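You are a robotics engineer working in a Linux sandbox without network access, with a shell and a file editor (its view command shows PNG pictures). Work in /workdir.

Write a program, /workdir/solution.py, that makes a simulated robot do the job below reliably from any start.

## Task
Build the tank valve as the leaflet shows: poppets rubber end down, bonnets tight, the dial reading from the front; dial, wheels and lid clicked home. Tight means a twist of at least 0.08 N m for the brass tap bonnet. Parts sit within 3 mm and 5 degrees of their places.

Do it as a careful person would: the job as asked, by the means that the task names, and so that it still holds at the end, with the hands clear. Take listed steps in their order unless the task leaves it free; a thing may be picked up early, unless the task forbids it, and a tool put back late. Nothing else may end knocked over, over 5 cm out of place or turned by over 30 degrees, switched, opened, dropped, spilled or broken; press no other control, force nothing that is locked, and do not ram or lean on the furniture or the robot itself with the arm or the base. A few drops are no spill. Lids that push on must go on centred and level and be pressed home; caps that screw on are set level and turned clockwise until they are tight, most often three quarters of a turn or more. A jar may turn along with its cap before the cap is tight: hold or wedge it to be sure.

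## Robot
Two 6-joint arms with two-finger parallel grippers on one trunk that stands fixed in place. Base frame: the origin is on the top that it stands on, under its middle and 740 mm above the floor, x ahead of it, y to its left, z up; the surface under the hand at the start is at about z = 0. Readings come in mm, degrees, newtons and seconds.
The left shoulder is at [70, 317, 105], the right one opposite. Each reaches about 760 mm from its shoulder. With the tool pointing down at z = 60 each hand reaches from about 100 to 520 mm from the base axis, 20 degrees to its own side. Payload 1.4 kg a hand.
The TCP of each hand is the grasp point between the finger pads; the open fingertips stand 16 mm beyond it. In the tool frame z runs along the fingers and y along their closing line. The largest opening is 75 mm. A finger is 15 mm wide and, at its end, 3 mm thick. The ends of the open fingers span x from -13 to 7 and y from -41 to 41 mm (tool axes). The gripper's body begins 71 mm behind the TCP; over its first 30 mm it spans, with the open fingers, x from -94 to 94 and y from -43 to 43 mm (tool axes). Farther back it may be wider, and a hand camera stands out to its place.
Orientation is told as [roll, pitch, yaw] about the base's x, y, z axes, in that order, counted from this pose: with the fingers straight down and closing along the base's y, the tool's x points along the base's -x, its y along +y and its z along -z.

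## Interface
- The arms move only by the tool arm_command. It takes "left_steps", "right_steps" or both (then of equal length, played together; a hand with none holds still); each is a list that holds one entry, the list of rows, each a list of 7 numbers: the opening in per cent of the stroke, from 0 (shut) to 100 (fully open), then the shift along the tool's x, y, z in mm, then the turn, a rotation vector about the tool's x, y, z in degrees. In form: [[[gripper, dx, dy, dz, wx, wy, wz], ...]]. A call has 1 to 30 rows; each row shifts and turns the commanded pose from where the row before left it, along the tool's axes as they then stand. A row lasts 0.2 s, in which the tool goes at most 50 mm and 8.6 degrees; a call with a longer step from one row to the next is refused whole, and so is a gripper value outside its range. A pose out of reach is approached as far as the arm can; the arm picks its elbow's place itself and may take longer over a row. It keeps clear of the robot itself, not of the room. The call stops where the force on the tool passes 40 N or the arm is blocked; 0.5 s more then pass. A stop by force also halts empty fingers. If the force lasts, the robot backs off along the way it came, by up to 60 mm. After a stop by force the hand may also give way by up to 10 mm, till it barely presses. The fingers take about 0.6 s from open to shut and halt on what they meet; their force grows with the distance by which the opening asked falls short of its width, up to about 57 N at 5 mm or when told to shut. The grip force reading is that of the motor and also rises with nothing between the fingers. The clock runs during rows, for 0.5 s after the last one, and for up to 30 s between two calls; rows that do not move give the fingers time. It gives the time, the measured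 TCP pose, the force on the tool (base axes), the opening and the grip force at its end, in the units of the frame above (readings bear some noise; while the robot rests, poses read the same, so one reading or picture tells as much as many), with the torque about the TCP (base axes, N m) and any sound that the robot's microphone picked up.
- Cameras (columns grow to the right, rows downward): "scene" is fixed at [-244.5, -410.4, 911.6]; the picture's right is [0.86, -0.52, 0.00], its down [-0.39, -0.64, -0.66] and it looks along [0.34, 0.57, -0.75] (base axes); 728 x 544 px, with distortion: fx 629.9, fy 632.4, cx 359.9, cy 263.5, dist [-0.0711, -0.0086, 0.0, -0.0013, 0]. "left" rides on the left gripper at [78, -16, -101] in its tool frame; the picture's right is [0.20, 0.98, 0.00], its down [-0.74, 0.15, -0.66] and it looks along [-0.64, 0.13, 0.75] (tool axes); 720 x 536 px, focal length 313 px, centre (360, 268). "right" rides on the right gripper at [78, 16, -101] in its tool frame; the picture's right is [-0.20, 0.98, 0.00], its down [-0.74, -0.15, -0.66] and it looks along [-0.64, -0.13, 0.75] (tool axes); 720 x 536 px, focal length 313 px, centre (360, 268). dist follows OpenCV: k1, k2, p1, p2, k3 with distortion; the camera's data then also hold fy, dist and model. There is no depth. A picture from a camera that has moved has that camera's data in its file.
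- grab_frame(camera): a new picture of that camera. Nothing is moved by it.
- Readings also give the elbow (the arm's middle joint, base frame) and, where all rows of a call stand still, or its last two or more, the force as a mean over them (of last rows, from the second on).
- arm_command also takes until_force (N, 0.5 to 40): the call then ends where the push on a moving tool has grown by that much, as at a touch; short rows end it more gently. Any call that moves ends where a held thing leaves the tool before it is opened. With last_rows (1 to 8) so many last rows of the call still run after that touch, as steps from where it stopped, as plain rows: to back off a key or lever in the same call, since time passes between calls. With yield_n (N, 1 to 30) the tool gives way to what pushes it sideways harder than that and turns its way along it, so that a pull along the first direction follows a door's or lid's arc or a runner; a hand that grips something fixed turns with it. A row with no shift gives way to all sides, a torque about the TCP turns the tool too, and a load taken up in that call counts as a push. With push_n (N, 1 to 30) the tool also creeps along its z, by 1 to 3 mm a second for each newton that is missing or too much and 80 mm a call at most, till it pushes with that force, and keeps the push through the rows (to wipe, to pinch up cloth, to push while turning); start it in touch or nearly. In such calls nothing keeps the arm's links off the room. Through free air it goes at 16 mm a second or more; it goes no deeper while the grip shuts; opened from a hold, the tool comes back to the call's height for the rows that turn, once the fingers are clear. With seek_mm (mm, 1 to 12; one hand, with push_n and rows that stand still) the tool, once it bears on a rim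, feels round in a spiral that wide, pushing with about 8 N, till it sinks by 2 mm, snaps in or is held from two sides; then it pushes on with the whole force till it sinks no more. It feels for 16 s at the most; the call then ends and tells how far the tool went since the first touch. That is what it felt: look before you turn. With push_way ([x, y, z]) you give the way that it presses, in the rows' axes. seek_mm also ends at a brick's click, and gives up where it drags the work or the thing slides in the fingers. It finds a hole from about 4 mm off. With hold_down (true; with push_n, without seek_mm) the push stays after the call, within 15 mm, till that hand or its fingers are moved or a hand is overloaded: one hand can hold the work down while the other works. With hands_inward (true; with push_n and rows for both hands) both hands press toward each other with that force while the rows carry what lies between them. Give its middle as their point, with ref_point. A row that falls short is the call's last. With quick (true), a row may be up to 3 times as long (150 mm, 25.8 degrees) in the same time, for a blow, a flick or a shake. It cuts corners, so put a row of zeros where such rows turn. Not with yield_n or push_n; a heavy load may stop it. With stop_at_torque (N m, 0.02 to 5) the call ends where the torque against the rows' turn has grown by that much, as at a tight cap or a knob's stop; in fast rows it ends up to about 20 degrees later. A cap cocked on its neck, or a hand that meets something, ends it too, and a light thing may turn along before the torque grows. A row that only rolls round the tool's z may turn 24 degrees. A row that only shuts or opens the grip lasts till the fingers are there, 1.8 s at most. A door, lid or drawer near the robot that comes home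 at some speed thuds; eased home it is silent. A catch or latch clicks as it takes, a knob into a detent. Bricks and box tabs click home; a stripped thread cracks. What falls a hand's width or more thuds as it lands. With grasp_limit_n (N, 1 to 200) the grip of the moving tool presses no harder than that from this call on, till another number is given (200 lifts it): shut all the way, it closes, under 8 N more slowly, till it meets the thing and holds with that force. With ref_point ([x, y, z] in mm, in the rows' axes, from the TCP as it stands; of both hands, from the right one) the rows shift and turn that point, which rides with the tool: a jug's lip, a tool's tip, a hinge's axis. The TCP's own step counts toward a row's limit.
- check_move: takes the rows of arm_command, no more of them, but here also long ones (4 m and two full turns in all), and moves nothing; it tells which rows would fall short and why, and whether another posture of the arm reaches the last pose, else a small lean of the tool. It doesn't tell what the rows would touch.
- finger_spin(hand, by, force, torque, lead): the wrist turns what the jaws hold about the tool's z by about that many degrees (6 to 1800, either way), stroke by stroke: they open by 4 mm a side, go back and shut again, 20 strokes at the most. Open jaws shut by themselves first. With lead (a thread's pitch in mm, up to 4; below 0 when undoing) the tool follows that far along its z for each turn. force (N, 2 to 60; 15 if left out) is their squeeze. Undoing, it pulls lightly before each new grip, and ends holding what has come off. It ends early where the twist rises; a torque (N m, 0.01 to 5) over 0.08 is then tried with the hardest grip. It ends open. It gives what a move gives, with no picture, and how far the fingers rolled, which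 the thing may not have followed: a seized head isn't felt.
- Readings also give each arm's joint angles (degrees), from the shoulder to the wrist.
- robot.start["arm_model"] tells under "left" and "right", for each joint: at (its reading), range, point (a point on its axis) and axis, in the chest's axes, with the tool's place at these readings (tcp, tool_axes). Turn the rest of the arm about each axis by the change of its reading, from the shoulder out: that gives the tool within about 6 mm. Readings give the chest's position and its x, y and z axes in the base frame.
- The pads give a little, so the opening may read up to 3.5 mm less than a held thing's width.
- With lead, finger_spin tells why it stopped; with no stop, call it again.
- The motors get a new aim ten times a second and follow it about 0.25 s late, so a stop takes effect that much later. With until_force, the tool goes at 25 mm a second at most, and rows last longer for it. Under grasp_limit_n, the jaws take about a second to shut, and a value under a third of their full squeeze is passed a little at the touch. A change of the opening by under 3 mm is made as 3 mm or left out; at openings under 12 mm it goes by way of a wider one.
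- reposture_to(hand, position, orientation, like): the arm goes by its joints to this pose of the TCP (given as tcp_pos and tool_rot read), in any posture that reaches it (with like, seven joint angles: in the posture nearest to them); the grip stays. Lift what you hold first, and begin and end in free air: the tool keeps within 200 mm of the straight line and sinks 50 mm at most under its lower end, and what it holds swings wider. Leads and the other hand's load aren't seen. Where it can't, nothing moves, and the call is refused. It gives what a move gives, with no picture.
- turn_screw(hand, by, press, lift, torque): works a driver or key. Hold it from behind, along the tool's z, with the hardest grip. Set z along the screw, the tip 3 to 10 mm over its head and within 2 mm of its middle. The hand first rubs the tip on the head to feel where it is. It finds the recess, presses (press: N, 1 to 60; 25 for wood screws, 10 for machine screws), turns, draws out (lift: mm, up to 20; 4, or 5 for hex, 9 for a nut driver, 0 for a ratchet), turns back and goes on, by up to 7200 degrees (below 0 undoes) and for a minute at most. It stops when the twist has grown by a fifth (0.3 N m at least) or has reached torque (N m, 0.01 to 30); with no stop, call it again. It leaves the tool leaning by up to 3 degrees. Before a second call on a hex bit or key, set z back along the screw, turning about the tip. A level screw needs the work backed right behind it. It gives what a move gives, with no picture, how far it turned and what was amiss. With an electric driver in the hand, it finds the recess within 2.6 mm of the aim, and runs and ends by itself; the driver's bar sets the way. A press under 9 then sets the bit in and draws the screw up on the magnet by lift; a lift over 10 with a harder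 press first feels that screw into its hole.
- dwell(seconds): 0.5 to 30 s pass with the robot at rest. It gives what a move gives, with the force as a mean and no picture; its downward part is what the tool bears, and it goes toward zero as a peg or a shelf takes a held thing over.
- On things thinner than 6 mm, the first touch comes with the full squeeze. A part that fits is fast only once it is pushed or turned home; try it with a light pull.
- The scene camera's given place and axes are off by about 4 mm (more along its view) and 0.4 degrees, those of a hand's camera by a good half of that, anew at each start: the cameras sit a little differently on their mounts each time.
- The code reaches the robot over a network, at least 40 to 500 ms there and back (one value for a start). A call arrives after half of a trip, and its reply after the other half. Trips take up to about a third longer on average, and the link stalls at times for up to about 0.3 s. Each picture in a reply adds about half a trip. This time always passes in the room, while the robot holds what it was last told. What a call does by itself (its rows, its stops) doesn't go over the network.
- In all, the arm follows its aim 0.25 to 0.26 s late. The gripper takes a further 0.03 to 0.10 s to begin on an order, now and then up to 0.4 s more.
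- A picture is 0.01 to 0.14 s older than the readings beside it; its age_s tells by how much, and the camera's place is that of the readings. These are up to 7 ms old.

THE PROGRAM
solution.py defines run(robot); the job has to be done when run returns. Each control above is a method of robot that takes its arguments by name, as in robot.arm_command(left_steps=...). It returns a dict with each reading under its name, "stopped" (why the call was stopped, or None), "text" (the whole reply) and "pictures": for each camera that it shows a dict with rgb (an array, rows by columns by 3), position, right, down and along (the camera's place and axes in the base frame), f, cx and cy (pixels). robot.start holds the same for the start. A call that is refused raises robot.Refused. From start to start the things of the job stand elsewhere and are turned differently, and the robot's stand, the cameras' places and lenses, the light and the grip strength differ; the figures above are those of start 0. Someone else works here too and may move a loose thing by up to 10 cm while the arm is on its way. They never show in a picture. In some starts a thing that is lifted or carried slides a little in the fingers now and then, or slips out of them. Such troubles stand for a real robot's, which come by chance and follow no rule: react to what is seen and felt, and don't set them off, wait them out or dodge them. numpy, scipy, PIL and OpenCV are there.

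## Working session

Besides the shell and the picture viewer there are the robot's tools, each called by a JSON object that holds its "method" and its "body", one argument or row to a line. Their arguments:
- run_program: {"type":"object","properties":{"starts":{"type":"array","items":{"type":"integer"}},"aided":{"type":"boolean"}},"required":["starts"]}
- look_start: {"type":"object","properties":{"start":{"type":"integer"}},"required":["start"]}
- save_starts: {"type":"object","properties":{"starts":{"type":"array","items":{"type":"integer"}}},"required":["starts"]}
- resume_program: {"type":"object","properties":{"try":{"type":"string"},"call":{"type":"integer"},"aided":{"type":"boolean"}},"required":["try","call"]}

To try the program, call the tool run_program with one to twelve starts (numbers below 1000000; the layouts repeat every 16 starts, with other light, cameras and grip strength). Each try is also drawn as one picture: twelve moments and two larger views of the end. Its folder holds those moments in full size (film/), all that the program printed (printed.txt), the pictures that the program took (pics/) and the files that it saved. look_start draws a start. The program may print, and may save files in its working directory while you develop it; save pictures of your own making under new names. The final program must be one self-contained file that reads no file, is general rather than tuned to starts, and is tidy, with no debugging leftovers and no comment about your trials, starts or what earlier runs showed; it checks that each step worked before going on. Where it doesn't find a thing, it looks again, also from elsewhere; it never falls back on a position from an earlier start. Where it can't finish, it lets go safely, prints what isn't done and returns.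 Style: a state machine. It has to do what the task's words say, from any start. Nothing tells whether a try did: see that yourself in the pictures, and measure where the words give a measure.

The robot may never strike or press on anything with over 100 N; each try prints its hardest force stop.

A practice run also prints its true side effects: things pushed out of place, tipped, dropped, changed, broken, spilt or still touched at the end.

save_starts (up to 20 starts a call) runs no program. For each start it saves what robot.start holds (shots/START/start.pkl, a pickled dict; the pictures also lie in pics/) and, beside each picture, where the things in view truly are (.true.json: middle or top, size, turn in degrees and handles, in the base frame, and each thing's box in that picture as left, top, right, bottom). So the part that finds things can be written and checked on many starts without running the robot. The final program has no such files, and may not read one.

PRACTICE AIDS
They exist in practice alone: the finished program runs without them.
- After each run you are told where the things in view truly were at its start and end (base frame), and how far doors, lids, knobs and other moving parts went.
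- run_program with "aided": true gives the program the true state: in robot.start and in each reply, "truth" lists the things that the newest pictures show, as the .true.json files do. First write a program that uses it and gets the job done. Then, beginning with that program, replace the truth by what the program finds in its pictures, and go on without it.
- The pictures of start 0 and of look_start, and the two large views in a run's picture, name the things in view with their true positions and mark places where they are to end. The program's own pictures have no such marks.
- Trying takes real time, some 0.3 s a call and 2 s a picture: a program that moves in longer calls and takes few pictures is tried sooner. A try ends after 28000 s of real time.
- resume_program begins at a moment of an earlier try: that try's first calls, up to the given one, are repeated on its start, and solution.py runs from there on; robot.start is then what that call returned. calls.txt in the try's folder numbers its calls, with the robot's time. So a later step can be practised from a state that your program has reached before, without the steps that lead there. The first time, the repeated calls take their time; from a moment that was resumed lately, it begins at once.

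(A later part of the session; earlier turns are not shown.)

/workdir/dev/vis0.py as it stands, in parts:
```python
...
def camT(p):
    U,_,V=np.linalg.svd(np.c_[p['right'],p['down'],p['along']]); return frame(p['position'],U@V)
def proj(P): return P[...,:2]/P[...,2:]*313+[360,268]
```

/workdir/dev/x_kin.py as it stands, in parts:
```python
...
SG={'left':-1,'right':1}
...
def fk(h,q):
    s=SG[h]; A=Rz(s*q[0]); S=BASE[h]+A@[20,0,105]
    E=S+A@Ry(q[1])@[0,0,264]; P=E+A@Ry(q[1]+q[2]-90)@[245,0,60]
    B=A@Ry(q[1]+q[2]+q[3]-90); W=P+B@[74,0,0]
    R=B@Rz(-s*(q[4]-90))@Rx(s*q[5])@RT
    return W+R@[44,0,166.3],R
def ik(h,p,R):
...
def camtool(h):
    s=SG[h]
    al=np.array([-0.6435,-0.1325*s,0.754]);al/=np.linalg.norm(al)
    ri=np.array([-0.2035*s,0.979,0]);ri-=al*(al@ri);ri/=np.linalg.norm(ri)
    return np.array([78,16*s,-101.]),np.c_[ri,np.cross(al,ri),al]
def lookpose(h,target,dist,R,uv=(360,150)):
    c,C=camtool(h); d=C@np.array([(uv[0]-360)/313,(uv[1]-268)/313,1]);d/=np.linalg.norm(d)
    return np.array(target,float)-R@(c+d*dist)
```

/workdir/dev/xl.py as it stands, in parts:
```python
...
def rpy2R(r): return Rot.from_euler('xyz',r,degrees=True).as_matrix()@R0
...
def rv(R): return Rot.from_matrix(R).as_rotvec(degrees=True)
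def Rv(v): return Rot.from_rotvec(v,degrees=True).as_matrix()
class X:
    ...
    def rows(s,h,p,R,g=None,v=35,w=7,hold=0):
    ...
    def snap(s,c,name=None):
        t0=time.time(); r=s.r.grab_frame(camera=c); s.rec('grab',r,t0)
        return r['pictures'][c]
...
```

View /workdir/v/a.png

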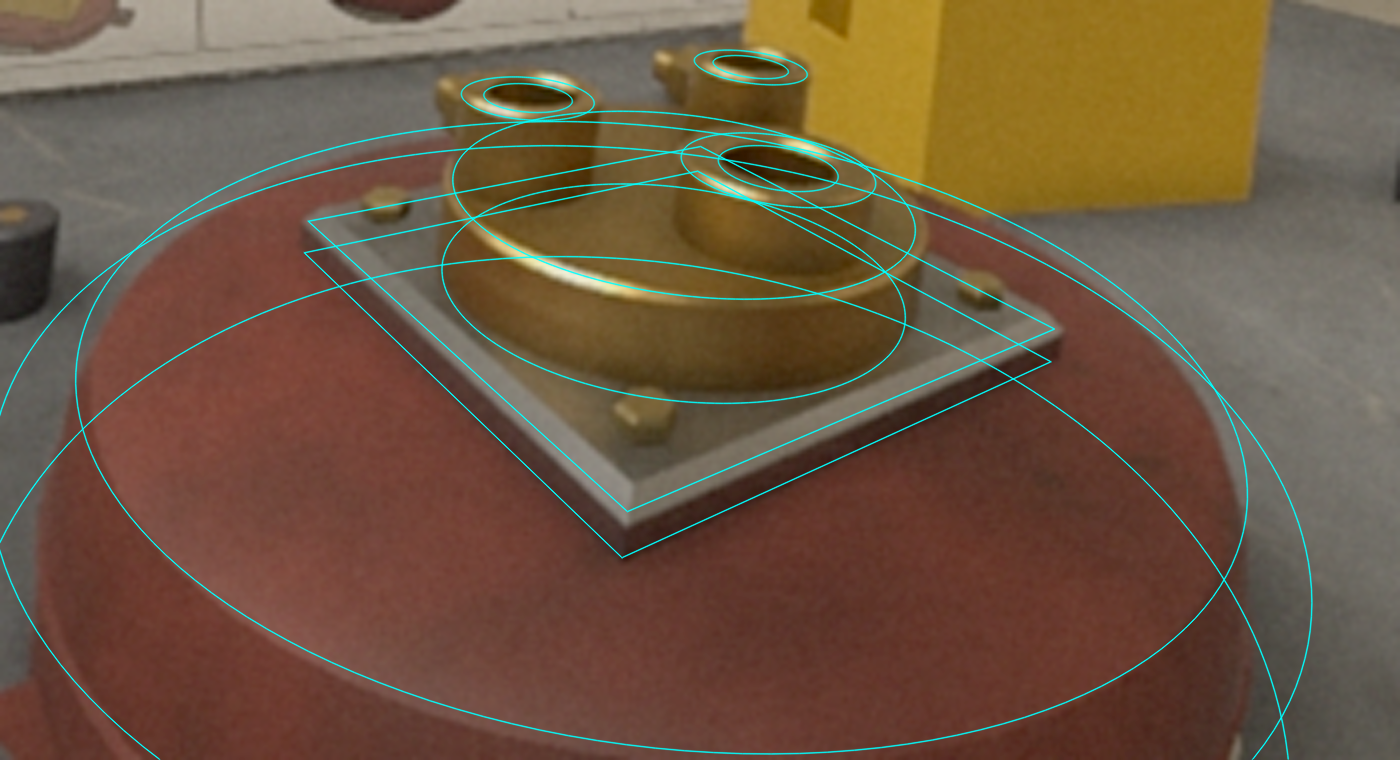

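```bash
cd /workdir && mkdir -p src && cat > src/a_geometry.py <<'EOF'
import itertools
import math
from dataclasses import dataclass, field

import cv2
import numpy as np
from scipy.optimize import least_squares
from scipy.spatial import ConvexHull
from scipy.spatial.transform import Rotation

# --------------------------------------------------------------------------------------
# Frames. Lengths are in mm and angles in degrees; a pose is a 4 x 4 matrix.
# --------------------------------------------------------------------------------------

UP = np.array([0.0, 0.0, 1.0])


def turn(vector):
    """The rotation matrix of a rotation vector."""
    return cv2.Rodrigues(np.radians(np.asarray(vector, float)))[0]


def turn_vector(matrix):
    return Rotation.from_matrix(matrix[:3, :3]).as_rotvec(degrees=True)


def rot_x(angle):
    c, s = math.cos(math.radians(angle)), math.sin(math.radians(angle))
    return np.array([[1, 0, 0], [0, c, -s], [0, s, c]])


def rot_y(angle):
    c, s = math.cos(math.radians(angle)), math.sin(math.radians(angle))
    return np.array([[c, 0, s], [0, 1, 0], [-s, 0, c]])


def rot_z(angle):
    c, s = math.cos(math.radians(angle)), math.sin(math.radians(angle))
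    return np.array([[c, -s, 0], [s, c, 0], [0, 0, 1]])


def pose(place=(0, 0, 0), rotation=None):
    result = np.eye(4)
    result[:3, 3] = place
    if rotation is not None:
        result[:3, :3] = rotation
    return result


def flat(x, y, z=0.0, yaw=0.0):
    """An upright pose."""
    return pose((x, y, z), rot_z(yaw))


def inverse(frame):
    return pose(-frame[:3, :3].T @ frame[:3, 3], frame[:3, :3].T)


def carry(frame, points):
    return np.asarray(points, float) @ frame[:3, :3].T + frame[:3, 3]


def from_step(step):
    """The pose of a shift and a rotation vector (six numbers)."""
    return pose(step[:3], turn(step[3:]))


def to_step(frame):
    return np.r_[frame[:3, 3], turn_vector(frame)]


def shifted(frame, shift):
    return pose(frame[:3, 3] + shift, frame[:3, :3])


def raised(frame, height):
    return shifted(frame, UP * height)


def heading(vector):
    return math.degrees(math.atan2(vector[1], vector[0]))


def yaw_of(frame):
    return heading(frame[:3, 0])


def wrap(angle, period=360.0):
    return (angle + period / 2) % period - period / 2


def norm(vector):
    return float(np.linalg.norm(vector))


def unit(vectors):
    vectors = np.asarray(vectors, float)
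    return vectors / np.maximum(np.linalg.norm(vectors, axis=-1, keepdims=True), 1e-9)


def angle_between(a, b):
    return math.degrees(math.acos(float(np.clip(unit(a) @ unit(b), -1, 1))))


def apart(a, b):
    """The horizontal distance between two poses."""
    return norm(a[:2, 3] - b[:2, 3])


EOF
cat > src/b_shapes.py <<'EOF'
# --------------------------------------------------------------------------------------
# Shapes: convex solids, and the edges of them that a camera sees.
# --------------------------------------------------------------------------------------

def ring(radius, z, x=0.0, y=0.0, corners=32, phase=0.0):
    angles = np.radians(phase) + np.arange(corners) * 2 * np.pi / corners
    return np.c_[x + radius * np.cos(angles), y + radius * np.sin(angles), np.full(corners, z)]


def circle(radius, z, x=0.0, y=0.0):
    return ring(radius, z, x, y, corners=96)


def rectangle(x0, x1, y0, y1, z):
    return np.array([(x0, y0, z), (x1, y0, z), (x1, y1, z), (x0, y1, z)], float)


def square(half, z):
    return rectangle(-half, half, -half, half, z)


def closed(loop):
    return np.vstack([loop, loop[:1]])


class Solid:
    """The convex body between two rings of points; smooth ones are round."""

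    def __init__(self, low, high, smooth=False, drawn="low high sides"):
        self.low, self.high, self.smooth, self.drawn = low, high, smooth, drawn
        self.corners = np.vstack([low, high])
        faces = ConvexHull(self.corners).equations
        self.faces = faces[np.unique(faces.round(3) + 0.0, axis=0, return_index=True)[1]]

    def moved(self, frame):
        return Solid(carry(frame, self.low), carry(frame, self.high), self.smooth, self.drawn)

    def lines(self):
        """The edges that are the same from every side."""
        found = []
        for name, loop in (("low", self.low), ("high", self.high)):
            if name in self.drawn:
                found.append(closed(loop))
        if "sides" in self.drawn and not self.smooth:
            found += [np.array(pair) for pair in zip(self.low, self.high)]
        return found

    def contours(self, eye):
        """The two lines along which a round side turns away from the eye."""
        if not self.smooth or "sides" not in self.drawn:
            return []
        along = np.roll(self.low, -1, 0) - np.roll(self.low, 1, 0)
        facing = np.sum(np.cross(along, self.high - self.low) * (eye - self.low), axis=1)
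        found = []
        for i in np.flatnonzero(facing * np.roll(facing, -1) < 0):
            j = (i + 1) % len(facing)
            share = facing[i] / (facing[i] - facing[j])
            found.append(np.array([loop[i] + share * (loop[j] - loop[i])
                                   for loop in (self.low, self.high)]))
        return found

    def hides(self, points, eye, grow=-0.15):
        """Which points have this solid between them and the eye."""
        start = points @ self.faces[:, :3].T + self.faces[:, 3] - grow
        end = self.faces[:, :3] @ eye + self.faces[:, 3] - grow
        with np.errstate(divide="ignore", invalid="ignore"):
            share = start / (start - end)
        enter = np.where((start > 0) & (end <= 0), share, 0).max(axis=1)
        leave = np.where((start <= 0) & (end > 0), share, 1).min(axis=1)
        return (enter < leave) & ~((start > 0) & (end > 0)).any(axis=1)

    def distance(self, points):
        """A lower bound of the points' distances; below zero inside."""
        return (points @ self.faces[:, :3].T + self.faces[:, 3]).max(axis=1)


def bar(radius, z0, z1, x=0.0, y=0.0, top=None, drawn="low high sides"):
    corners = 72 if radius > 30 else 40
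    return Solid(ring(radius, z0, x, y, corners), ring(top or radius, z1, x, y, corners),
                 True, drawn)


def box(x0, x1, y0, y1, z0, z1, drawn="low high sides"):
    return Solid(rectangle(x0, x1, y0, y1, z0), rectangle(x0, x1, y0, y1, z1), False, drawn)


def dots_along(lines, gap):
    """Points about a gap apart on the polylines, and the lines' directions there."""
    points, directions = [np.zeros((0, 3))], [np.zeros((0, 3))]
    for line in lines:
        legs = np.diff(line, axis=0)
        ends = np.r_[0, np.cumsum(np.linalg.norm(legs, axis=1))]
        count = max(1, round(ends[-1] / gap))
        at = (np.arange(count) + 0.5) * ends[-1] / count
        leg = np.clip(np.searchsorted(ends, at) - 1, 0, len(legs) - 1)
        directions.append(unit(legs[leg]))
        points.append(line[leg] + directions[-1] * (at - ends[leg])[:, None])
    return np.vstack(points), np.vstack(directions)


class Shape:
    """Solids, with further lines on their faces (bores, chamfers, rims)."""

    def __init__(self, solids, lines=()):
        self.solids = list(solids)
        self.marks = list(lines)
        self.lines = self.marks + [line for solid in self.solids for line in solid.lines()]
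        self.corners = np.vstack([solid.corners for solid in self.solids])
        self.middle = (self.corners.min(axis=0) + self.corners.max(axis=0)) / 2
        self.radius = float(np.linalg.norm(self.corners - self.middle, axis=1).max())

    def moved(self, frame):
        return Shape([solid.moved(frame) for solid in self.solids],
                     [carry(frame, line) for line in self.marks])

    def __add__(self, other):
        return Shape(self.solids + other.solids, self.marks + other.marks)

    def hides(self, points, eye, grow=-0.15):
        hidden = np.zeros(len(points), bool)
        for solid in self.solids:
            hidden[~hidden] = solid.hides(points[~hidden], eye, grow)
        return hidden

    def edges(self, eye, gap):
        """Points on the edges that can be seen from the eye, and the edges' directions."""
        contours = [line for solid in self.solids for line in solid.contours(eye)]
        points, directions = dots_along(self.lines + contours, gap)
        seen = ~self.hides(points + 0.3 * unit(eye - points), eye)
        return points[seen], directions[seen]

    def distance(self, points):
        return np.min([solid.distance(points) for solid in self.solids], axis=0)


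EOF
cat > src/d_vision.py <<'EOF'
# --------------------------------------------------------------------------------------
# Pictures, and fitting a shape's edges to them.
# --------------------------------------------------------------------------------------

class View:
    """A picture with its lens, the camera's pose, and the things that block the sight."""

    def __init__(self, picture):
        self.rgb = np.asarray(picture["rgb"])
        self.image = cv2.GaussianBlur(self.rgb.astype(np.float32), (0, 0), 0.6)
        self.focal = np.array([picture["f"], picture.get("fy", picture["f"])], float)
        self.centre = np.array([picture["cx"], picture["cy"]], float)
        self.bend = np.asarray(picture.get("dist", np.zeros(5)), float)
        left, _, right = np.linalg.svd(np.c_[picture["right"], picture["down"], picture["along"]])
        self.camera = pose(picture["position"], left @ right)
        self.blockers = []      # (shape, its pose in the camera's frame, margin)

    def pixels(self, points):
        """Where points given in the camera's frame fall."""
        plane = points[..., :2] / np.maximum(points[..., 2:], 1.0)
        if self.bend.any():
            k1, k2, p1, p2, k3 = self.bend
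            x, y = plane[..., 0], plane[..., 1]
            r2 = np.minimum(x * x + y * y, 1.5)
            gain = 1 + r2 * (k1 + r2 * (k2 + r2 * k3))
            plane = np.stack([x * gain + 2 * p1 * x * y + p2 * (r2 + 2 * x * x),
                              y * gain + p1 * (r2 + 2 * y * y) + 2 * p2 * x * y], axis=-1)
        return plane * self.focal + self.centre

    def project(self, points):
        return self.pixels(carry(inverse(self.camera), points))

    def rays(self, pixels):
        matrix = np.array([[self.focal[0], 0, self.centre[0]],
                           [0, self.focal[1], self.centre[1]], [0, 0, 1]])
        plane = cv2.undistortPoints(np.reshape(pixels, (-1, 1, 2)).astype(float), matrix, self.bend)
        return np.c_[plane[:, 0], np.ones(len(plane))] @ self.camera[:3, :3].T

    def on_level(self, pixels, height):
        """Where the pixels' rays meet the level plane at a height."""
        rays, eye = self.rays(pixels), self.camera[:3, 3]
        return eye + rays * (height - eye[2]) / np.minimum(rays[:, 2:], -1e-3)

    def inside(self, pixels, border=3):
        size = np.array(self.rgb.shape[1::-1])
        return ((pixels >= border) & (pixels <= size - 1 - border)).all(axis=-1)

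    def shows(self, points):
        """Which points, given in the camera's frame, are in the picture and not blocked."""
        clear = self.inside(self.pixels(points)) & (points[:, 2] > 20)
        for shape, frame, margin in self.blockers:
            local = inverse(frame)
            clear[clear] = ~shape.hides(carry(local, points[clear]), local[:3, 3], margin)
        return clear

    def sample(self, pixels, image=None):
        image = self.image if image is None else image
        grid = pixels.reshape(len(pixels), -1, 2).astype(np.float32)
        values = cv2.remap(image, grid, None, cv2.INTER_LINEAR, borderMode=cv2.BORDER_REPLICATE)
        return values.reshape(pixels.shape[:-1] + image.shape[2:])

    def outline(self, shape, placed, gap=3.0):
        """The edge points of a shape (placed in the camera's frame), their pixels and normals."""
        eye = inverse(placed)[:3, 3]
        scale = norm(eye - shape.middle) / self.focal[0]
        points, directions = shape.edges(eye, gap * scale)
        seen = self.shows(carry(placed, points))
        points, directions = points[seen], directions[seen]
        pixels = self.pixels(carry(placed, points))
        along = self.pixels(carry(placed, points + 0.1 * scale * directions)) - pixels
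        keep = np.linalg.norm(along, axis=1) > 0.03
        return points[keep], pixels[keep], unit(along[keep]) @ np.array([[0, 1], [-1, 0]])

    def nearest_edges(self, pixels, normals, reach):
        """How far along each normal the likeliest edge lies, and its contrast."""
        offsets = np.arange(-reach - 1.5, reach + 1.6, 0.5)
        sideways = normals @ np.array([[0, 1], [-1, 0]])
        grid = (pixels[:, None, None] + offsets[:, None, None] * normals[:, None, None]
                + np.array([-1.4, 0, 1.4])[:, None] * sideways[:, None, None])
        profile = self.sample(grid).mean(axis=2)
        slope = np.linalg.norm(profile[:, 2:] - profile[:, :-2], axis=2)
        contrast = slope / np.sqrt(profile[:, 1:-1].mean(axis=2) + 15)
        before, here, after = slope[:, :-2], slope[:, 1:-1], slope[:, 2:]
        offsets, contrast = offsets[2:-2], contrast[:, 1:-1]
        merit = np.where((here >= before) & (here > after), contrast, 0)
        merit = np.minimum(merit, 3.0) * np.exp(-0.5 * (offsets / (0.7 * reach)) ** 2)
        best = (np.arange(len(pixels)), merit.argmax(axis=1))
        bend = np.minimum(before[best] - 2 * here[best] + after[best], -1e-6)
        fine = np.clip(0.25 * (before[best] - after[best]) / bend, -0.25, 0.25)
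        return offsets[best[1]] + fine, np.where(merit[best] > 0, contrast[best], 0)


@dataclass
class Fit:
    pose: np.ndarray
    quality: float              # share of the outline that has an edge on it
    points: int
    information: np.ndarray     # about a step in the shape's own frame, from the edges alone


def fit_shape(shape, start, sights, slack, reaches=(8, 5, 3, 2, 1.5), gap=3.0):
    """Move a shape from a first pose until its edges lie on those in the pictures.

    sights: pairs of a view and its camera's pose. slack: how far the pose may be expected
    to be from the first one, as six numbers in the shape's frame or as their covariance.
    """
    slack = np.asarray(slack, float)
    prior = np.diag(slack ** -2.0) if slack.ndim == 1 else np.linalg.inv(slack)
    current = start
    for reach in reaches:
        slopes, misses, contrasts = [], [], []
        for view, camera in sights:
            placed = inverse(camera) @ current
            points, pixels, normals = view.outline(shape, placed, gap)
            if len(points) < 4:
                continue
            miss, contrast = view.nearest_edges(pixels, normals, reach)
            slopes.append(np.stack([
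                np.sum((view.pixels(carry(placed @ from_step(step), points)) - pixels) * normals, 1)
                for step in 0.01 * np.eye(6)], axis=1) / 0.01)
            misses.append(miss)
            contrasts.append(contrast)
        if sum(map(len, misses)) < 12:
            return Fit(start, 0.0, 0, np.zeros((6, 6)))
        slope, miss, contrast = np.vstack(slopes), np.concatenate(misses), np.concatenate(contrasts)
        trust = np.clip((contrast - 0.2) / 0.8, 0, 1) / 0.9 ** 2
        step, away = np.zeros(6), to_step(inverse(start) @ current)
        for width in np.linspace(1.0, 0.3, 6) * reach:
            weight = trust / (1 + ((miss - slope @ step) / width) ** 2) ** 2
            information = slope.T @ (slope * weight[:, None])
            step = np.linalg.solve(information + prior, slope.T @ (weight * miss) - prior @ away)
        current = current @ from_step(step)
    on_edge = np.clip((contrast - 0.2) / 0.4, 0, 1) * np.exp(-0.5 * ((miss - slope @ step) / 0.8) ** 2)
    return Fit(current, float(on_edge.mean()), len(miss), information)


EOF
cat > dev/lib.py <<'EOF'
"""loads src/*.py into this namespace + dev helpers"""
import glob,json,pickle,os,sys,time
for _f in sorted(glob.glob('/workdir/src/*.py')):
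    exec(compile(open(_f).read(),_f,'exec'))
np.set_printoptions(precision=2, suppress=True, linewidth=220)
def loadpic(f):
    d=json.load(open(f[:-4]+'.json')); d['rgb']=cv2.imread(f)[...,::-1].copy(); return d
def overlay(view,items,crop=None,sc=3,gamma=0.8,pad=12,size=None):
    """items: (shape, placed in camera frame[, colour])"""
    outs=[view.outline(it[0],it[1],gap=4/sc)[1] for it in items]
    if crop is None:
        a=np.vstack(outs)
        if len(a)==0: a=np.array([[360,200.]])
        crop=np.r_[np.maximum(a.min(0)-pad,0),np.minimum(a.max(0)+pad,view.rgb.shape[1::-1])].astype(int)
    crop=np.array(crop)
    if size: sc=size/max(crop[2]-crop[0],crop[3]-crop[1])
    im=cv2.resize(view.rgb[crop[1]:crop[3],crop[0]:crop[2],::-1],None,fx=sc,fy=sc,interpolation=cv2.INTER_CUBIC if sc>=1 else cv2.INTER_AREA)
    im=(255*(im/255.)**gamma).astype(np.uint8)
    for it,px in zip(items,outs):
        for u in (px-crop[:2]+.5)*sc-.5:
            x,y=int(round(u[0])),int(round(u[1]))
            if 0<=x<im.shape[1] and 0<=y<im.shape[0]: im[y,x]=it[2] if len(it)>2 else (255,255,0)
    return im
def montage(ims,cols,out,labels=None):
    H=max(i.shape[0] for i in ims);W=max(i.shape[1] for i in ims)
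    M=np.zeros(((len(ims)+cols-1)//cols*H,cols*W,3),np.uint8)
    for k,i in enumerate(ims):
        M[k//cols*H:k//cols*H+i.shape[0],k%cols*W:k%cols*W+i.shape[1]]=i
        if labels: cv2.putText(M,str(labels[k]),(k%cols*W+2,k//cols*H+12),0,0.42,(0,255,255),1)
    cv2.imwrite(out,M)
EOF
cat > dev/shapefit.py <<'EOF'
from lib import *
def refine(make,par,free,views,poses,reaches=(5,4,3,2,2,1.5,1.5),pprior=1.5,poseprior=None,gap=2.5):
    """joint refinement of shape parameters and per-view poses (object in camera frame)"""
    par=dict(par); par0=dict(par); poses=[p.copy() for p in poses]; poses0=[p.copy() for p in poses]; n=len(free)
    for reach in reaches:
        sh=make(**par); shs=[make(**{**par,k:par[k]+0.02}) for k in free]
        A=np.zeros((n+6*len(views),)*2); rowsJ=[];rowsr=[];rowsw=[]
        for i,(v,T) in enumerate(zip(views,poses)):
            eye=inverse(T)[:3,3]; g=gap*norm(eye-sh.middle)/313
            def lines(s): return s.lines+[l for so in s.solids for l in so.contours(eye)]
            L=lines(sh); counts=[len(dots_along([l],g)[0]) for l in L]
            def samp(LL):
                P=[];D=[]
                for l,c in zip(LL,counts):
                    p,d=dots_along([l],np.linalg.norm(np.diff(l,axis=0),axis=1).sum()/c);P.append(p);D.append(d)
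                return np.vstack(P),np.vstack(D)
            P,D=samp(L); ok=~sh.hides(P+0.3*unit(eye-P),eye); ok&=v.shows(carry(T,P))
            px=v.pixels(carry(T,P[ok])); al=v.pixels(carry(T,P[ok]+0.05*D[ok]))-px; nr=unit(al)@np.array([[0,1],[-1,0]])
            miss,con=v.nearest_edges(px,nr,reach)
            J=np.zeros((len(px),n+6*len(views)))
            for k,s in enumerate(shs):
                LL=lines(s)
                if len(LL)==len(L): J[:,k]=np.sum((v.pixels(carry(T,samp(LL)[0][ok]))-px)*nr,1)/0.02
            for k in range(6): J[:,n+6*i+k]=np.sum((v.pixels(carry(T@from_step(0.01*np.eye(6)[k]),P[ok]))-px)*nr,1)/0.01
            rowsJ.append(J);rowsr.append(miss);rowsw.append(np.clip((con-0.2)/0.8,0,1))
        J=np.vstack(rowsJ);r=np.concatenate(rowsr);w0=np.concatenate(rowsw)
        pp=np.array([50,50,50,20,20,20.]) if poseprior is None else np.array(poseprior,float)
        Pm=np.r_[np.full(n,pprior**-2.),np.tile(pp**-2,len(views))]
        away=np.r_[[par[k]-par0[k] for k in free],np.concatenate([to_step(inverse(a)@b) for a,b in zip(poses0,poses)])]
        st=np.zeros(J.shape[1])
        for wd in np.linspace(1,.3,6)*reach:
            w=w0/(1+((r-J@st)/wd)**2)**2
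            H=J.T@(J*w[:,None])+np.diag(Pm)
            st=np.linalg.solve(H,J.T@(w*r)-Pm*away)
        for k,name in enumerate(free): par[name]+=st[k]
        poses=[T@from_step(st[n+6*i:n+6*i+6]) for i,T in enumerate(poses)]
    sd=np.sqrt(np.diag(np.linalg.inv(H)))[:n]
    print('  '.join(f'{k}={par[k]:.2f}({s:.2f})' for k,s in zip(free,sd)), 'inl',np.mean((np.abs(r-J@st)<0.7)&(w0>0.3)).round(2))
    return par,poses
EOF
cat > dev/ba2.py <<'EOF'
from shapefit import *
G=pickle.load(open('dev/ba1.pkl','rb'))
ks=list(G); views=[View(loadpic(f'runs/005_start4/pics/{k}_right.png' if k!='side' else 'runs/006_start8/pics/047_left.png')) for k in ks]
def make(a,ch,pz,pt,dr,dz,gx,gR,gr,gz,tx,ty,tR,tr,tz,b,bz,r1,r2,z2,z3):
    S=[bar(r2,z3,z2,drawn='high low'),bar(r2,z2,0,top=r1,drawn='high'),box(-a,a,-a,a,0,pz),Solid(square(a,pz),square(a-ch,pt),drawn='high'),bar(dr,pt,dz),bar(gR,dz,gz,gx),bar(tR,dz,tz,tx,ty),bar(tR,dz,tz,tx,-ty)]
    S+=[bar(4.3,pt,bz,sx*b,sy*b,drawn='high') for sx in (-1,1) for sy in (-1,1)]
    S+=[box(tx+11,tx+28,y-6,y+6,tz-14,tz-2,drawn='') for y in (ty,-ty)]
    return Shape(S,[closed(circle(gr,gz,gx)),closed(circle(tr,tz,tx,ty)),closed(circle(tr,tz,tx,-ty))])
par=dict(a=51,ch=2,pz=5,pt=7,dr=44,dz=22,gx=-23,gR=17,gr=10.5,gz=34,tx=14.3,ty=28,tR=12.5,tr=8,tz=38,b=40.4,bz=11,r1=97,r2=104,z2=-15,z3=-35)
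poses=[G[k]@flat(0,0,-6) for k in ks]
ims=[overlay(v,[(make(**par),T)],size=700) for v,T in zip(views,poses)]
par,poses=refine(make,par,[k for k in par if k not in('ty',)],views,poses,reaches=(6,6,5,4,3,3,2,2,1.5,1.5),pprior=3)
pickle.dump((par,dict(zip(ks,poses))),open('dev/ba2.pkl','wb'))
ims=[overlay(v,[(make(**par),T)],size=700) for v,T in zip(views,poses)]
montage([ims[i] for i in (0,3,7,8)],2,'v/a.png')
EOF
time python3 dev/ba2.py
```

```text
a=47.91(0.07)  ch=-1.27(0.05)  pz=4.70(0.12)  pt=11.76(0.08)  dr=45.47(0.06)  dz=24.89(0.10)  gx=-22.70(0.06)  gR=17.44(0.04)  gr=10.53(0.06)  gz=37.72(0.15)  tx=14.46(0.05)  tR=12.76(0.03)  tr=8.70(0.05)  tz=41.85(0.14)  b=40.31(0.07)  bz=14.72(0.17)  r1=99.16(0.13)  r2=102.25(0.16)  z2=-7.39(0.29)  z3=-36.58(1.41) inl 0.79
real	0m9.122s
user	0m15.786s
sys	0m0.277s
```

View /workdir/v/a.png

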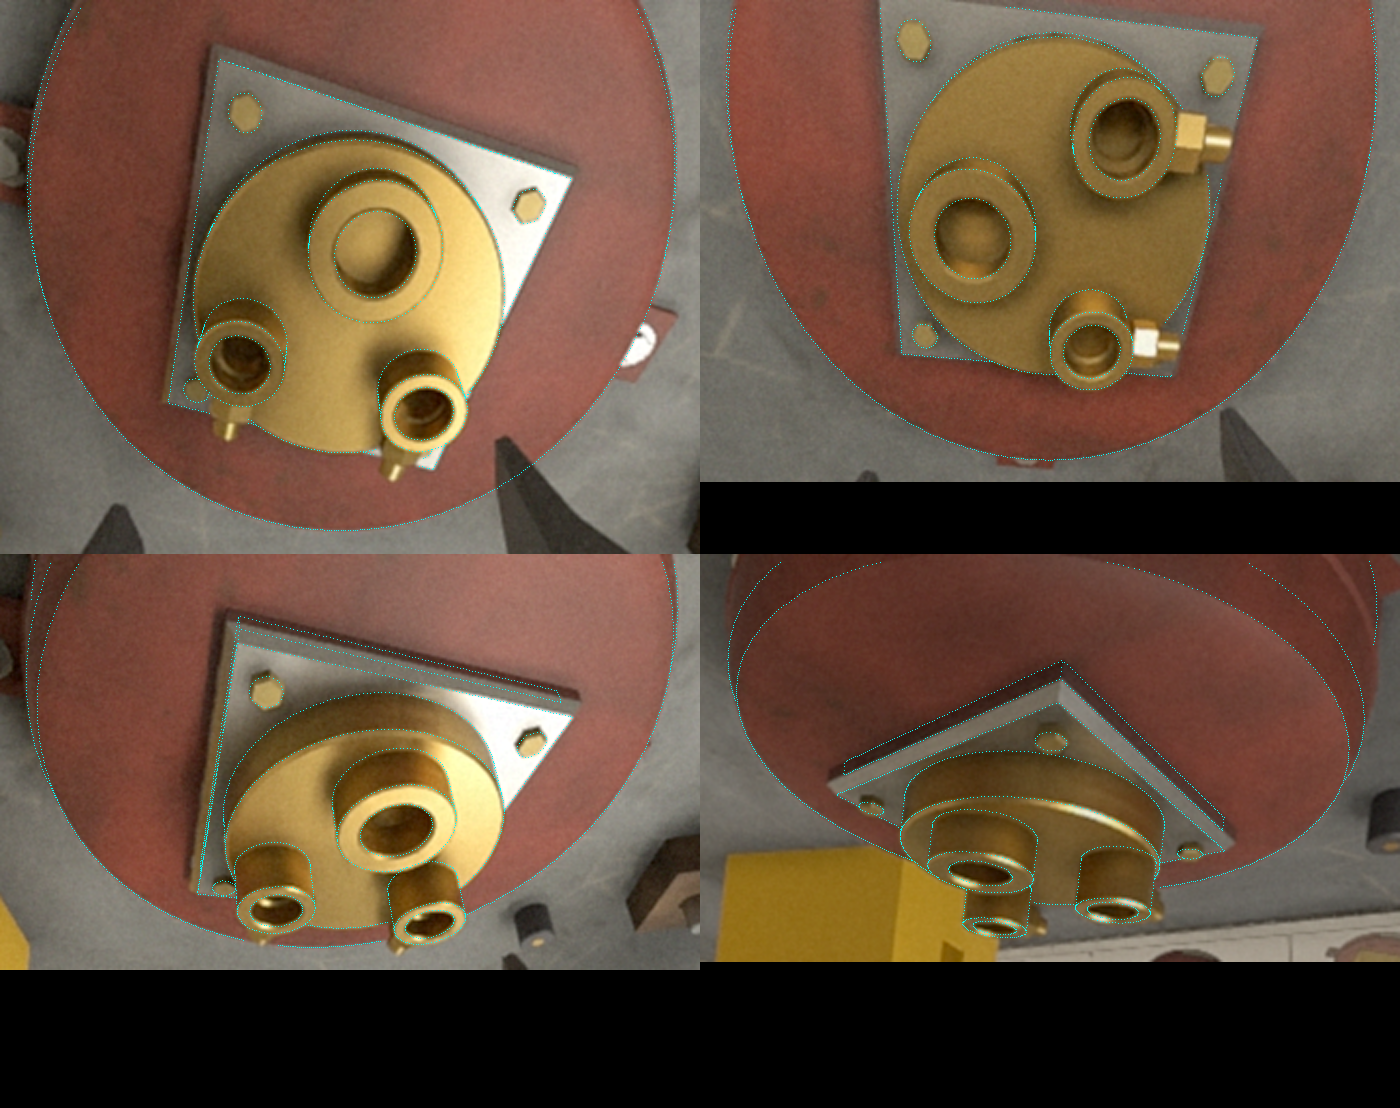

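```bash
cd /workdir && cat >> dev/x_kin.py <<'EOF'
def jgo(x,h,q1,hold=1):
    p0,R_=x.cmd[h]; q0=ik(h,p0,R_)
    path=[fk(h,q0+(q1-q0)*t) for t in np.linspace(0,1,60)]
    L=sum(max(np.linalg.norm(a[0]-b[0])/38,np.linalg.norm(rv(a[1].T@b[1]))/7) for a,b in zip(path,path[1:]))
    n=int(np.ceil(L*1.1))+1; rows=[]
    for t in np.linspace(0,1,n+1)[1:]:
        rows+=x.rows(h,*fk(h,q0+(q1-q0)*t),v=49,w=8.5)
    rows+=[[float(x.g[h]),0,0,0,0,0,0]]*hold
    for i in range(0,len(rows),30):
        r=x.r.arm_command(**{h+'_steps':[rows[i:i+30]]}); x.last={**x.last,**r}
    return r
def lowest(h,q):
    p,R=fk(h,q)
    return min((p+R@v)[2] for v in [(0,40,16),(0,-40,16),(-92,60,-71),(-92,-60,-71),(100,30,-90),(100,-30,-90)])
EOF
cat dev/x_core.py dev/x_kin.py > dev/xl.py
cat > dev/e4.py <<'EOF'
def run(robot):
    x=X(robot); rng=np.random.default_rng(1)
    V=np.array([310,-10,55.]); out=[]
    PARK={'left':[-70,0,100,75,90,0],'right':[-70,0,100,75,90,0]}
    jgo(x,'left',np.array(PARK['left'],float)); jgo(x,'right',np.array(PARK['right'],float))
    out.append(('scene',dict(x.last),x.snap('scene')))
    for h in ('right','left'):
        n=0
        while n<40:
            q0=ik(h,*x.cmd[h])
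            az=-SG[h]*-1*0
            tilt=rng.uniform(0,15) if n%2 else rng.uniform(15,55)
            R=Rv(tilt*np.array([np.cos(a:=rng.uniform(0,6.28)),np.sin(a),0]))@rpy2R([0,0,rng.uniform(-180,180)])
            p=lookpose(h,V,rng.uniform(170,330),R,(rng.uniform(240,480),rng.uniform(90,190)))
            if margin(h,p,R)<4 or p[0]>450 or p[0]<170: continue
            q=ik(h,p,R)
            if min(lowest(h,q0+(q-q0)*t) for t in np.linspace(0,1,15))<98: continue
            if max(fk(h,q0+(q-q0)*t)[0][0] for t in np.linspace(0,1,15))>450: continue
            c,C=camtool(h)
            if (p+R@c)[0]>520: continue
            r=jgo(x,h,q); pic=x.snap(h); out.append((h,{k:v for k,v in r.items() if k not in('truth','pictures')},pic,q0,q)); n+=1
        jgo(x,h,np.array([ik(h,*x.cmd[h])[0],0,95,70,90,0])); jgo(x,h,np.array(PARK[h],float))
    pickle.dump(out,open('views.pkl','wb'))
EOF
cat dev/xl.py dev/e4.py > solution.py
```

```text
(no output)
```

{"method": "run_program", "body": {
  "starts": [9,13,8],
  "aided": true
}}

```text
start 9: the program ran to its end; ended at 443 s after 176 calls; force stops 0; side effects: none; picture: runs/007_start9/film.png
truly, at the start (base frame, mm): tap poppet middle [371.0, 178.0, 24.0], turned -65.0 degrees; tap poppet middle [171.0, 82.0, 14.0], turned 175.0 degrees; gauge magnet rotor middle [318.0, 450.0, 10.0], turned 118.0 degrees; yellow valve housing middle [259.0, -244.0, 38.0], turned -160.0 degrees; vent hose stub middle [386.0, -262.0, 19.0], turned 85.0 degrees; vent hose stub middle [421.0, -388.0, 19.0], turned 95.0 degrees; brass tap bonnet middle [145.0, 234.0, 16.0], turned -63.0 degrees; red hand wheel middle [137.0, 1.0, 8.0], turned -103.0 degrees; brass tap bonnet middle [236.0, 252.0,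 11.0], turned 120.0 degrees; green hand wheel middle [462.0, 39.0, 8.0], turned -87.0 degrees; level dial middle [331.0, 318.0, 8.0], turned -119.0 degrees; clear housing lid middle [532.0, 373.0, 14.0], turned 88.0 degrees; small drilled block middle [379.0, 160.0, 11.0], turned -65.0 degrees; tank valve leaflet middle [633.0, -27.0, 133.0], turned -98.0 degrees
truly, at the end (base frame, mm): tap poppet middle [371.0, 178.0, 24.0], turned -65.0 degrees; tap poppet middle [171.0, 82.0, 14.0], turned 175.0 degrees; gauge magnet rotor middle [318.0, 450.0, 10.0], turned 118.0 degrees; yellow valve housing middle [259.0, -244.0, 38.0], turned -160.0 degrees; vent hose stub middle [386.0, -262.0, 19.0], turned 85.0 degrees; vent hose stub middle [421.0, -388.0, 19.0], turned 95.0 degrees; brass tap bonnet middle [145.0, 234.0, 16.0], turned -63.0 degrees; red hand wheel middle [137.0, 1.0, 8.0], turned -103.0 degrees; brass tap bonnet middle [236.0, 252.0, 11.0], turned 120.0 degrees; green hand wheel middle [462.0, 39.0, 8.0], turned -87.0 degrees; level dial middle [331.0, 318.0, 8.0], turned -119.0 degrees; clear housing lid middle [532.0, 373.0, 14.0], turned 88.0 degrees
e
grab wall 0.79 clock None pics ['right'] stopped None
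grab wall 0.54 clock None pics ['right'] stopped None
grab wall 0.58 clock None pics ['right'] stopped None
grab wall 1.10 clock None pics ['right'] stopped None
grab wall 0.56 clock None pics ['right'] stopped None
grab wall 0.89 clock None pics ['right'] stopped None
grab wall 0.56 clock None pics ['right'] stopped None
grab wall 0.60 clock None pics ['left'] stopped None
grab wall 0.62 clock None pics ['left'] stopped None
grab wall 0.75 clock None pics ['left'] stopped None
grab wall 0.57 clock None pics ['left'] stopped None
grab wall 0.58 clock None pics ['left'] stopped None
grab wall 0.58 clock None pics ['left'] stopped None
grab wall 0.59 clock None pics ['left'] stopped None
grab wall 0.82 clock None pics ['left'] stopped None
grab wall 0.56 clock None pics ['left'] stopped None
grab wall 0.56 clock None pics ['left'] stopped None
grab wall 0.88 clock None pics ['left'] stopped None
grab wall 0.60 clock None pics ['left'] stopped None
grab wall 0.61 clock None pics ['left'] stopped None
grab wall 0.61 clock None pics ['left'] stopped None
grab wall 0.92 clock None pics ['left'] stopped None
grab wall 0.66 clock None pics ['left'] stopped None
grab wall 0.64 clock None pics ['left'] stopped None
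grab wall 0.60 clock None pics ['left'] stopped None
grab wall 0.58 clock None pics ['left'] stopped None
grab wall 0.61 clock None pics ['left'] stopped None
grab wall 0.85 clock None pics ['left'] stopped None
grab wall 0.59 clock None pics ['left'] stopped None
grab wall 0.64 clock None pics ['left'] stopped None
grab wall 0.68 clock None pics ['left'] stopped None
grab wall 0.89 clock None pics ['left'] stopped None
grab wall 0.58 clock None pics ['left'] stopped None
grab wall 0.61 clock None pics ['left'] stopped None
grab wall 0.58 clock None pics ['left'] stopped None
grab wall 0.82 clock None pics ['left'] stopped None
grab wall 0.66 clock None pics ['left'] stopped None
grab wall 0.59 clock None pics ['left'] stopped None
grab wall 0.58 clock None pics ['left'] stopped None
grab wall 0.56 clock None pics ['left'] stopped None
grab wall 0.78 clock None pics ['left'] stopped None
grab wall 0.61 clock None pics ['left'] stopped None
grab wall 0.83 clock None pics ['left'] stopped None
grab wall 0.79 clock None pics ['left'] stopped None
grab wall 0.57 clock None pics ['left'] stopped None
grab wall 0.65 clock None pics ['left'] stopped None
grab wall 0.64 clock None pics ['left'] stopped None

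start 13: the program ran to its end; ended at 405 s after 176 calls; force stops 0; side effects: none; picture: runs/007_start13/film.png
truly, at the start (base frame, mm): tap poppet middle [343.0, 198.0, 24.0], turned -76.0 degrees; tap poppet middle [195.0, 52.0, 14.0], turned -32.0 degrees; gauge magnet rotor middle [97.0, 68.0, 10.0], turned -91.0 degrees; yellow valve housing middle [275.0, -241.0, 38.0], turned -123.0 degrees; vent hose stub middle [414.0, -225.0, 19.0], turned -68.0 degrees; vent hose stub middle [465.0, -409.0, 19.0], turned -30.0 degrees; brass tap bonnet middle [180.0, 197.0, 16.0], turned -120.0 degrees; red hand wheel middle [460.0, -96.0, 8.0], turned -166.0 degrees; brass tap bonnet middle [160.0, 357.0, 11.0], turned 24.0 degrees; green hand wheel middle [461.0, 48.0, 8.0], turned -164.0 degrees; level dial middle [219.0, 416.0, 8.0], turned 135.0 degrees; clear housing lid middle [481.0, 376.0, 14.0], turned 107.0 degrees; small drilled block middle [348.0, 179.0, 11.0], turned -76.0 degrees; tank valve leaflet middle [617.0, -28.0, 133.0], turned -92.0 degrees
truly, at the end (base frame, mm): tap poppet middle [343.0, 198.0, 24.0], turned -76.0 degrees; tap poppet middle [195.0, 52.0, 14.0], turned -32.0 degrees; gauge magnet rotor middle [97.0, 68.0, 10.0], turned -91.0 degrees; yellow valve housing middle [275.0, -241.0, 38.0], turned -123.0 degrees; vent hose stub middle [414.0, -225.0, 19.0], turned -68.0 degrees; vent hose stub middle [465.0, -409.0, 19.0], turned -30.0 degrees; brass tap bonnet middle [180.0, 197.0, 16.0], turned -120.0 degrees; red hand wheel middle [460.0, -96.0, 8.0], turned -166.0 degrees; brass tap bonnet middle [160.0, 357.0, 11.0], turned 24.0 degrees; green hand wheel middle [461.0, 48.0, 8.0], turned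 -164.0 degrees; level dial middle [219.0, 416.0, 8.0], turned 135.0 degrees; clear housing lid middle [481.0, 376.0, 14.0], turned 107.0 degrees; small drilled block middle [348.0, 179.0, 11.0], turned -76.0 degrees
e
grab wall 0.75 clock None pics ['right'] stopped None
grab wall 0.54 clock None pics ['right'] stopped None
grab wall 0.68 clock None pics ['right'] stopped None
grab wall 0.98 clock None pics ['right'] stopped None
grab wall 0.59 clock None pics ['right'] stopped None
grab wall 0.79 clock None pics ['right'] stopped None
grab wall 0.58 clock None pics ['right'] stopped None
grab wall 0.62 clock None pics ['left'] stopped None
grab wall 0.66 clock None pics ['left'] stopped None
grab wall 0.86 clock None pics ['left'] stopped None
grab wall 0.63 clock None pics ['left'] stopped None
grab wall 0.60 clock None pics ['left'] stopped None
grab wall 0.57 clock None pics ['left'] stopped None
grab wall 0.59 clock None pics ['left'] stopped None
grab wall 0.80 clock None pics ['left'] stopped None
grab wall 0.59 clock None pics ['left'] stopped None
grab wall 0.61 clock None pics ['left'] stopped None
grab wall 0.86 clock None pics ['left'] stopped None
grab wall 0.57 clock None pics ['left'] stopped None
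grab wall 0.86 clock None pics ['left'] stopped None
grab wall 0.57 clock None pics ['left'] stopped None
grab wall 0.80 clock None pics ['left'] stopped None
grab wall 0.60 clock None pics ['left'] stopped None
grab wall 0.59 clock None pics ['left'] stopped None
grab wall 0.65 clock None pics ['left'] stopped None
grab wall 0.77 clock None pics ['left'] stopped None
grab wall 0.71 clock None pics ['left'] stopped None
grab wall 0.81 clock None pics ['left'] stopped None
grab wall 0.63 clock None pics ['left'] stopped None
grab wall 0.61 clock None pics ['left'] stopped None
grab wall 0.62 clock None pics ['left'] stopped None
grab wall 0.82 clock None pics ['left'] stopped None
grab wall 0.67 clock None pics ['left'] stopped None
grab wall 0.59 clock None pics ['left'] stopped None
grab wall 0.60 clock None pics ['left'] stopped None
grab wall 0.78 clock None pics ['left'] stopped None
grab wall 0.63 clock None pics ['left'] stopped None
grab wall 0.64 clock None pics ['left'] stopped None
grab wall 0.58 clock None pics ['left'] stopped None
grab wall 0.58 clock None pics ['left'] stopped None
grab wall 0.59 clock None pics ['left'] stopped None
grab wall 0.52 clock None pics ['left'] stopped None
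grab wall 0.54 clock None pics ['left'] stopped None
grab wall 0.75 clock None pics ['left'] stopped None
grab wall 0.59 clock None pics ['left'] stopped None
grab wall 0.57 clock None pics ['left'] stopped None
grab wall 0.75 clock None pics ['left'] stopped None

start 8: the program ran to its end; ended at 379 s after 176 calls; force stops 0; side effects: none; picture: runs/007_start8/film.png
truly, at the start (base frame, mm): tap poppet middle [304.0, 209.0, 24.0], turned -58.0 degrees; gauge magnet rotor middle [447.0, 79.0, 10.0], turned -122.0 degrees; yellow valve housing middle [422.0, -243.0, 38.0], turned 71.0 degrees; vent hose stub middle [294.0, -362.0, 19.0], turned -177.0 degrees; vent hose stub middle [158.0, -210.0, 19.0], turned -14.0 degrees; red hand wheel middle [160.0, 91.0, 8.0], turned 33.0 degrees; brass tap bonnet middle [172.0, 406.0, 11.0], turned -15.0 degrees; green hand wheel middle [463.0, 196.0, 8.0], turned 21.0 degrees; level dial middle [382.0, 410.0, 8.0], turned 67.0 degrees; clear housing lid middle [519.0, 334.0, 14.0], turned 18.0 degrees; small drilled block middle [315.0, 192.0, 11.0], turned -58.0 degrees; tank valve leaflet middle [662.0, -111.0, 133.0], turned -92.0 degrees
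truly, at the end (base frame, mm): tap poppet middle [239.0, 108.0, 14.0], turned -70.0 degrees; gauge magnet rotor middle [447.0, 79.0, 10.0], turned -122.0 degrees; yellow valve housing middle [422.0, -243.0, 38.0], turned 71.0 degrees; vent hose stub middle [294.0, -362.0, 19.0], turned -177.0 degrees; vent hose stub middle [158.0, -210.0, 19.0], turned -14.0 degrees; brass tap bonnet middle [180.0, 203.0, 16.0], turned -97.0 degrees; red hand wheel middle [160.0, 91.0, 8.0], turned 33.0 degrees; brass tap bonnet middle [172.0, 406.0, 11.0], turned -15.0 degrees; green hand wheel middle [463.0, 196.0, 8.0], turned 21.0 degrees; level dial middle [382.0, 410.0, 8.0], turned 67.0 degrees; clear housing lid middle [519.0, 334.0, 14.0], turned 18.0 degrees; small drilled block middle [315.0, 192.0, 11.0], turned -58.0 degrees
e
grab wall 0.69 clock None pics ['right'] stopped None
grab wall 0.50 clock None pics ['right'] stopped None
grab wall 0.50 clock None pics ['right'] stopped None
grab wall 0.98 clock None pics ['right'] stopped None
grab wall 0.49 clock None pics ['right'] stopped None
grab wall 0.68 clock None pics ['right'] stopped None
grab wall 0.46 clock None pics ['right'] stopped None
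grab wall 0.50 clock None pics ['left'] stopped None
grab wall 0.53 clock None pics ['left'] stopped None
grab wall 0.70 clock None pics ['left'] stopped None
grab wall 0.65 clock None pics ['left'] stopped None
grab wall 0.56 clock None pics ['left'] stopped None
grab wall 0.52 clock None pics ['left'] stopped None
grab wall 0.55 clock None pics ['left'] stopped None
grab wall 0.89 clock None pics ['left'] stopped None
grab wall 0.51 clock None pics ['left'] stopped None
grab wall 0.56 clock None pics ['left'] stopped None
grab wall 0.56 clock None pics ['left'] stopped None
grab wall 0.55 clock None pics ['left'] stopped None
grab wall 0.58 clock None pics ['left'] stopped None
grab wall 0.53 clock None pics ['left'] stopped None
grab wall 0.78 clock None pics ['left'] stopped None
grab wall 0.53 clock None pics ['left'] stopped None
grab wall 0.58 clock None pics ['left'] stopped None
grab wall 0.76 clock None pics ['left'] stopped None
grab wall 0.60 clock None pics ['left'] stopped None
grab wall 0.66 clock None pics ['left'] stopped None
grab wall 0.91 clock None pics ['left'] stopped None
grab wall 0.58 clock None pics ['left'] stopped None
grab wall 0.55 clock None pics ['left'] stopped None
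grab wall 0.54 clock None pics ['left'] stopped None
grab wall 0.79 clock None pics ['left'] stopped None
grab wall 0.55 clock None pics ['left'] stopped None
grab wall 0.53 clock None pics ['left'] stopped None
grab wall 0.56 clock None pics ['left'] stopped None
grab wall 0.77 clock None pics ['left'] stopped None
grab wall 0.56 clock None pics ['left'] stopped None
grab wall 0.50 clock None pics ['left'] stopped None
grab wall 0.56 clock None pics ['left'] stopped None
grab wall 0.55 clock None pics ['left'] stopped None
grab wall 0.51 clock None pics ['left'] stopped None
grab wall 0.51 clock None pics ['left'] stopped None
grab wall 0.64 clock None pics ['left'] stopped None
grab wall 0.81 clock None pics ['left'] stopped None
grab wall 0.53 clock None pics ['left'] stopped None
grab wall 0.50 clock None pics ['left'] stopped None
grab wall 0.48 clock None pics ['left'] stopped None
```

```bash
cd /workdir; ls -la runs/*/views.pkl; df -h . | tail -1
```

```text
-rw-r--r-- 1 agent agent 94001286 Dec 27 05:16 runs/007_start13/views.pkl
-rw-r--r-- 1 agent agent 94000720 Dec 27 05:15 runs/007_start8/views.pkl
-rw-r--r-- 1 agent agent 94001074 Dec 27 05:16 runs/007_start9/views.pkl
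/dev/vda        252G  2.0G   80G   3% /
```

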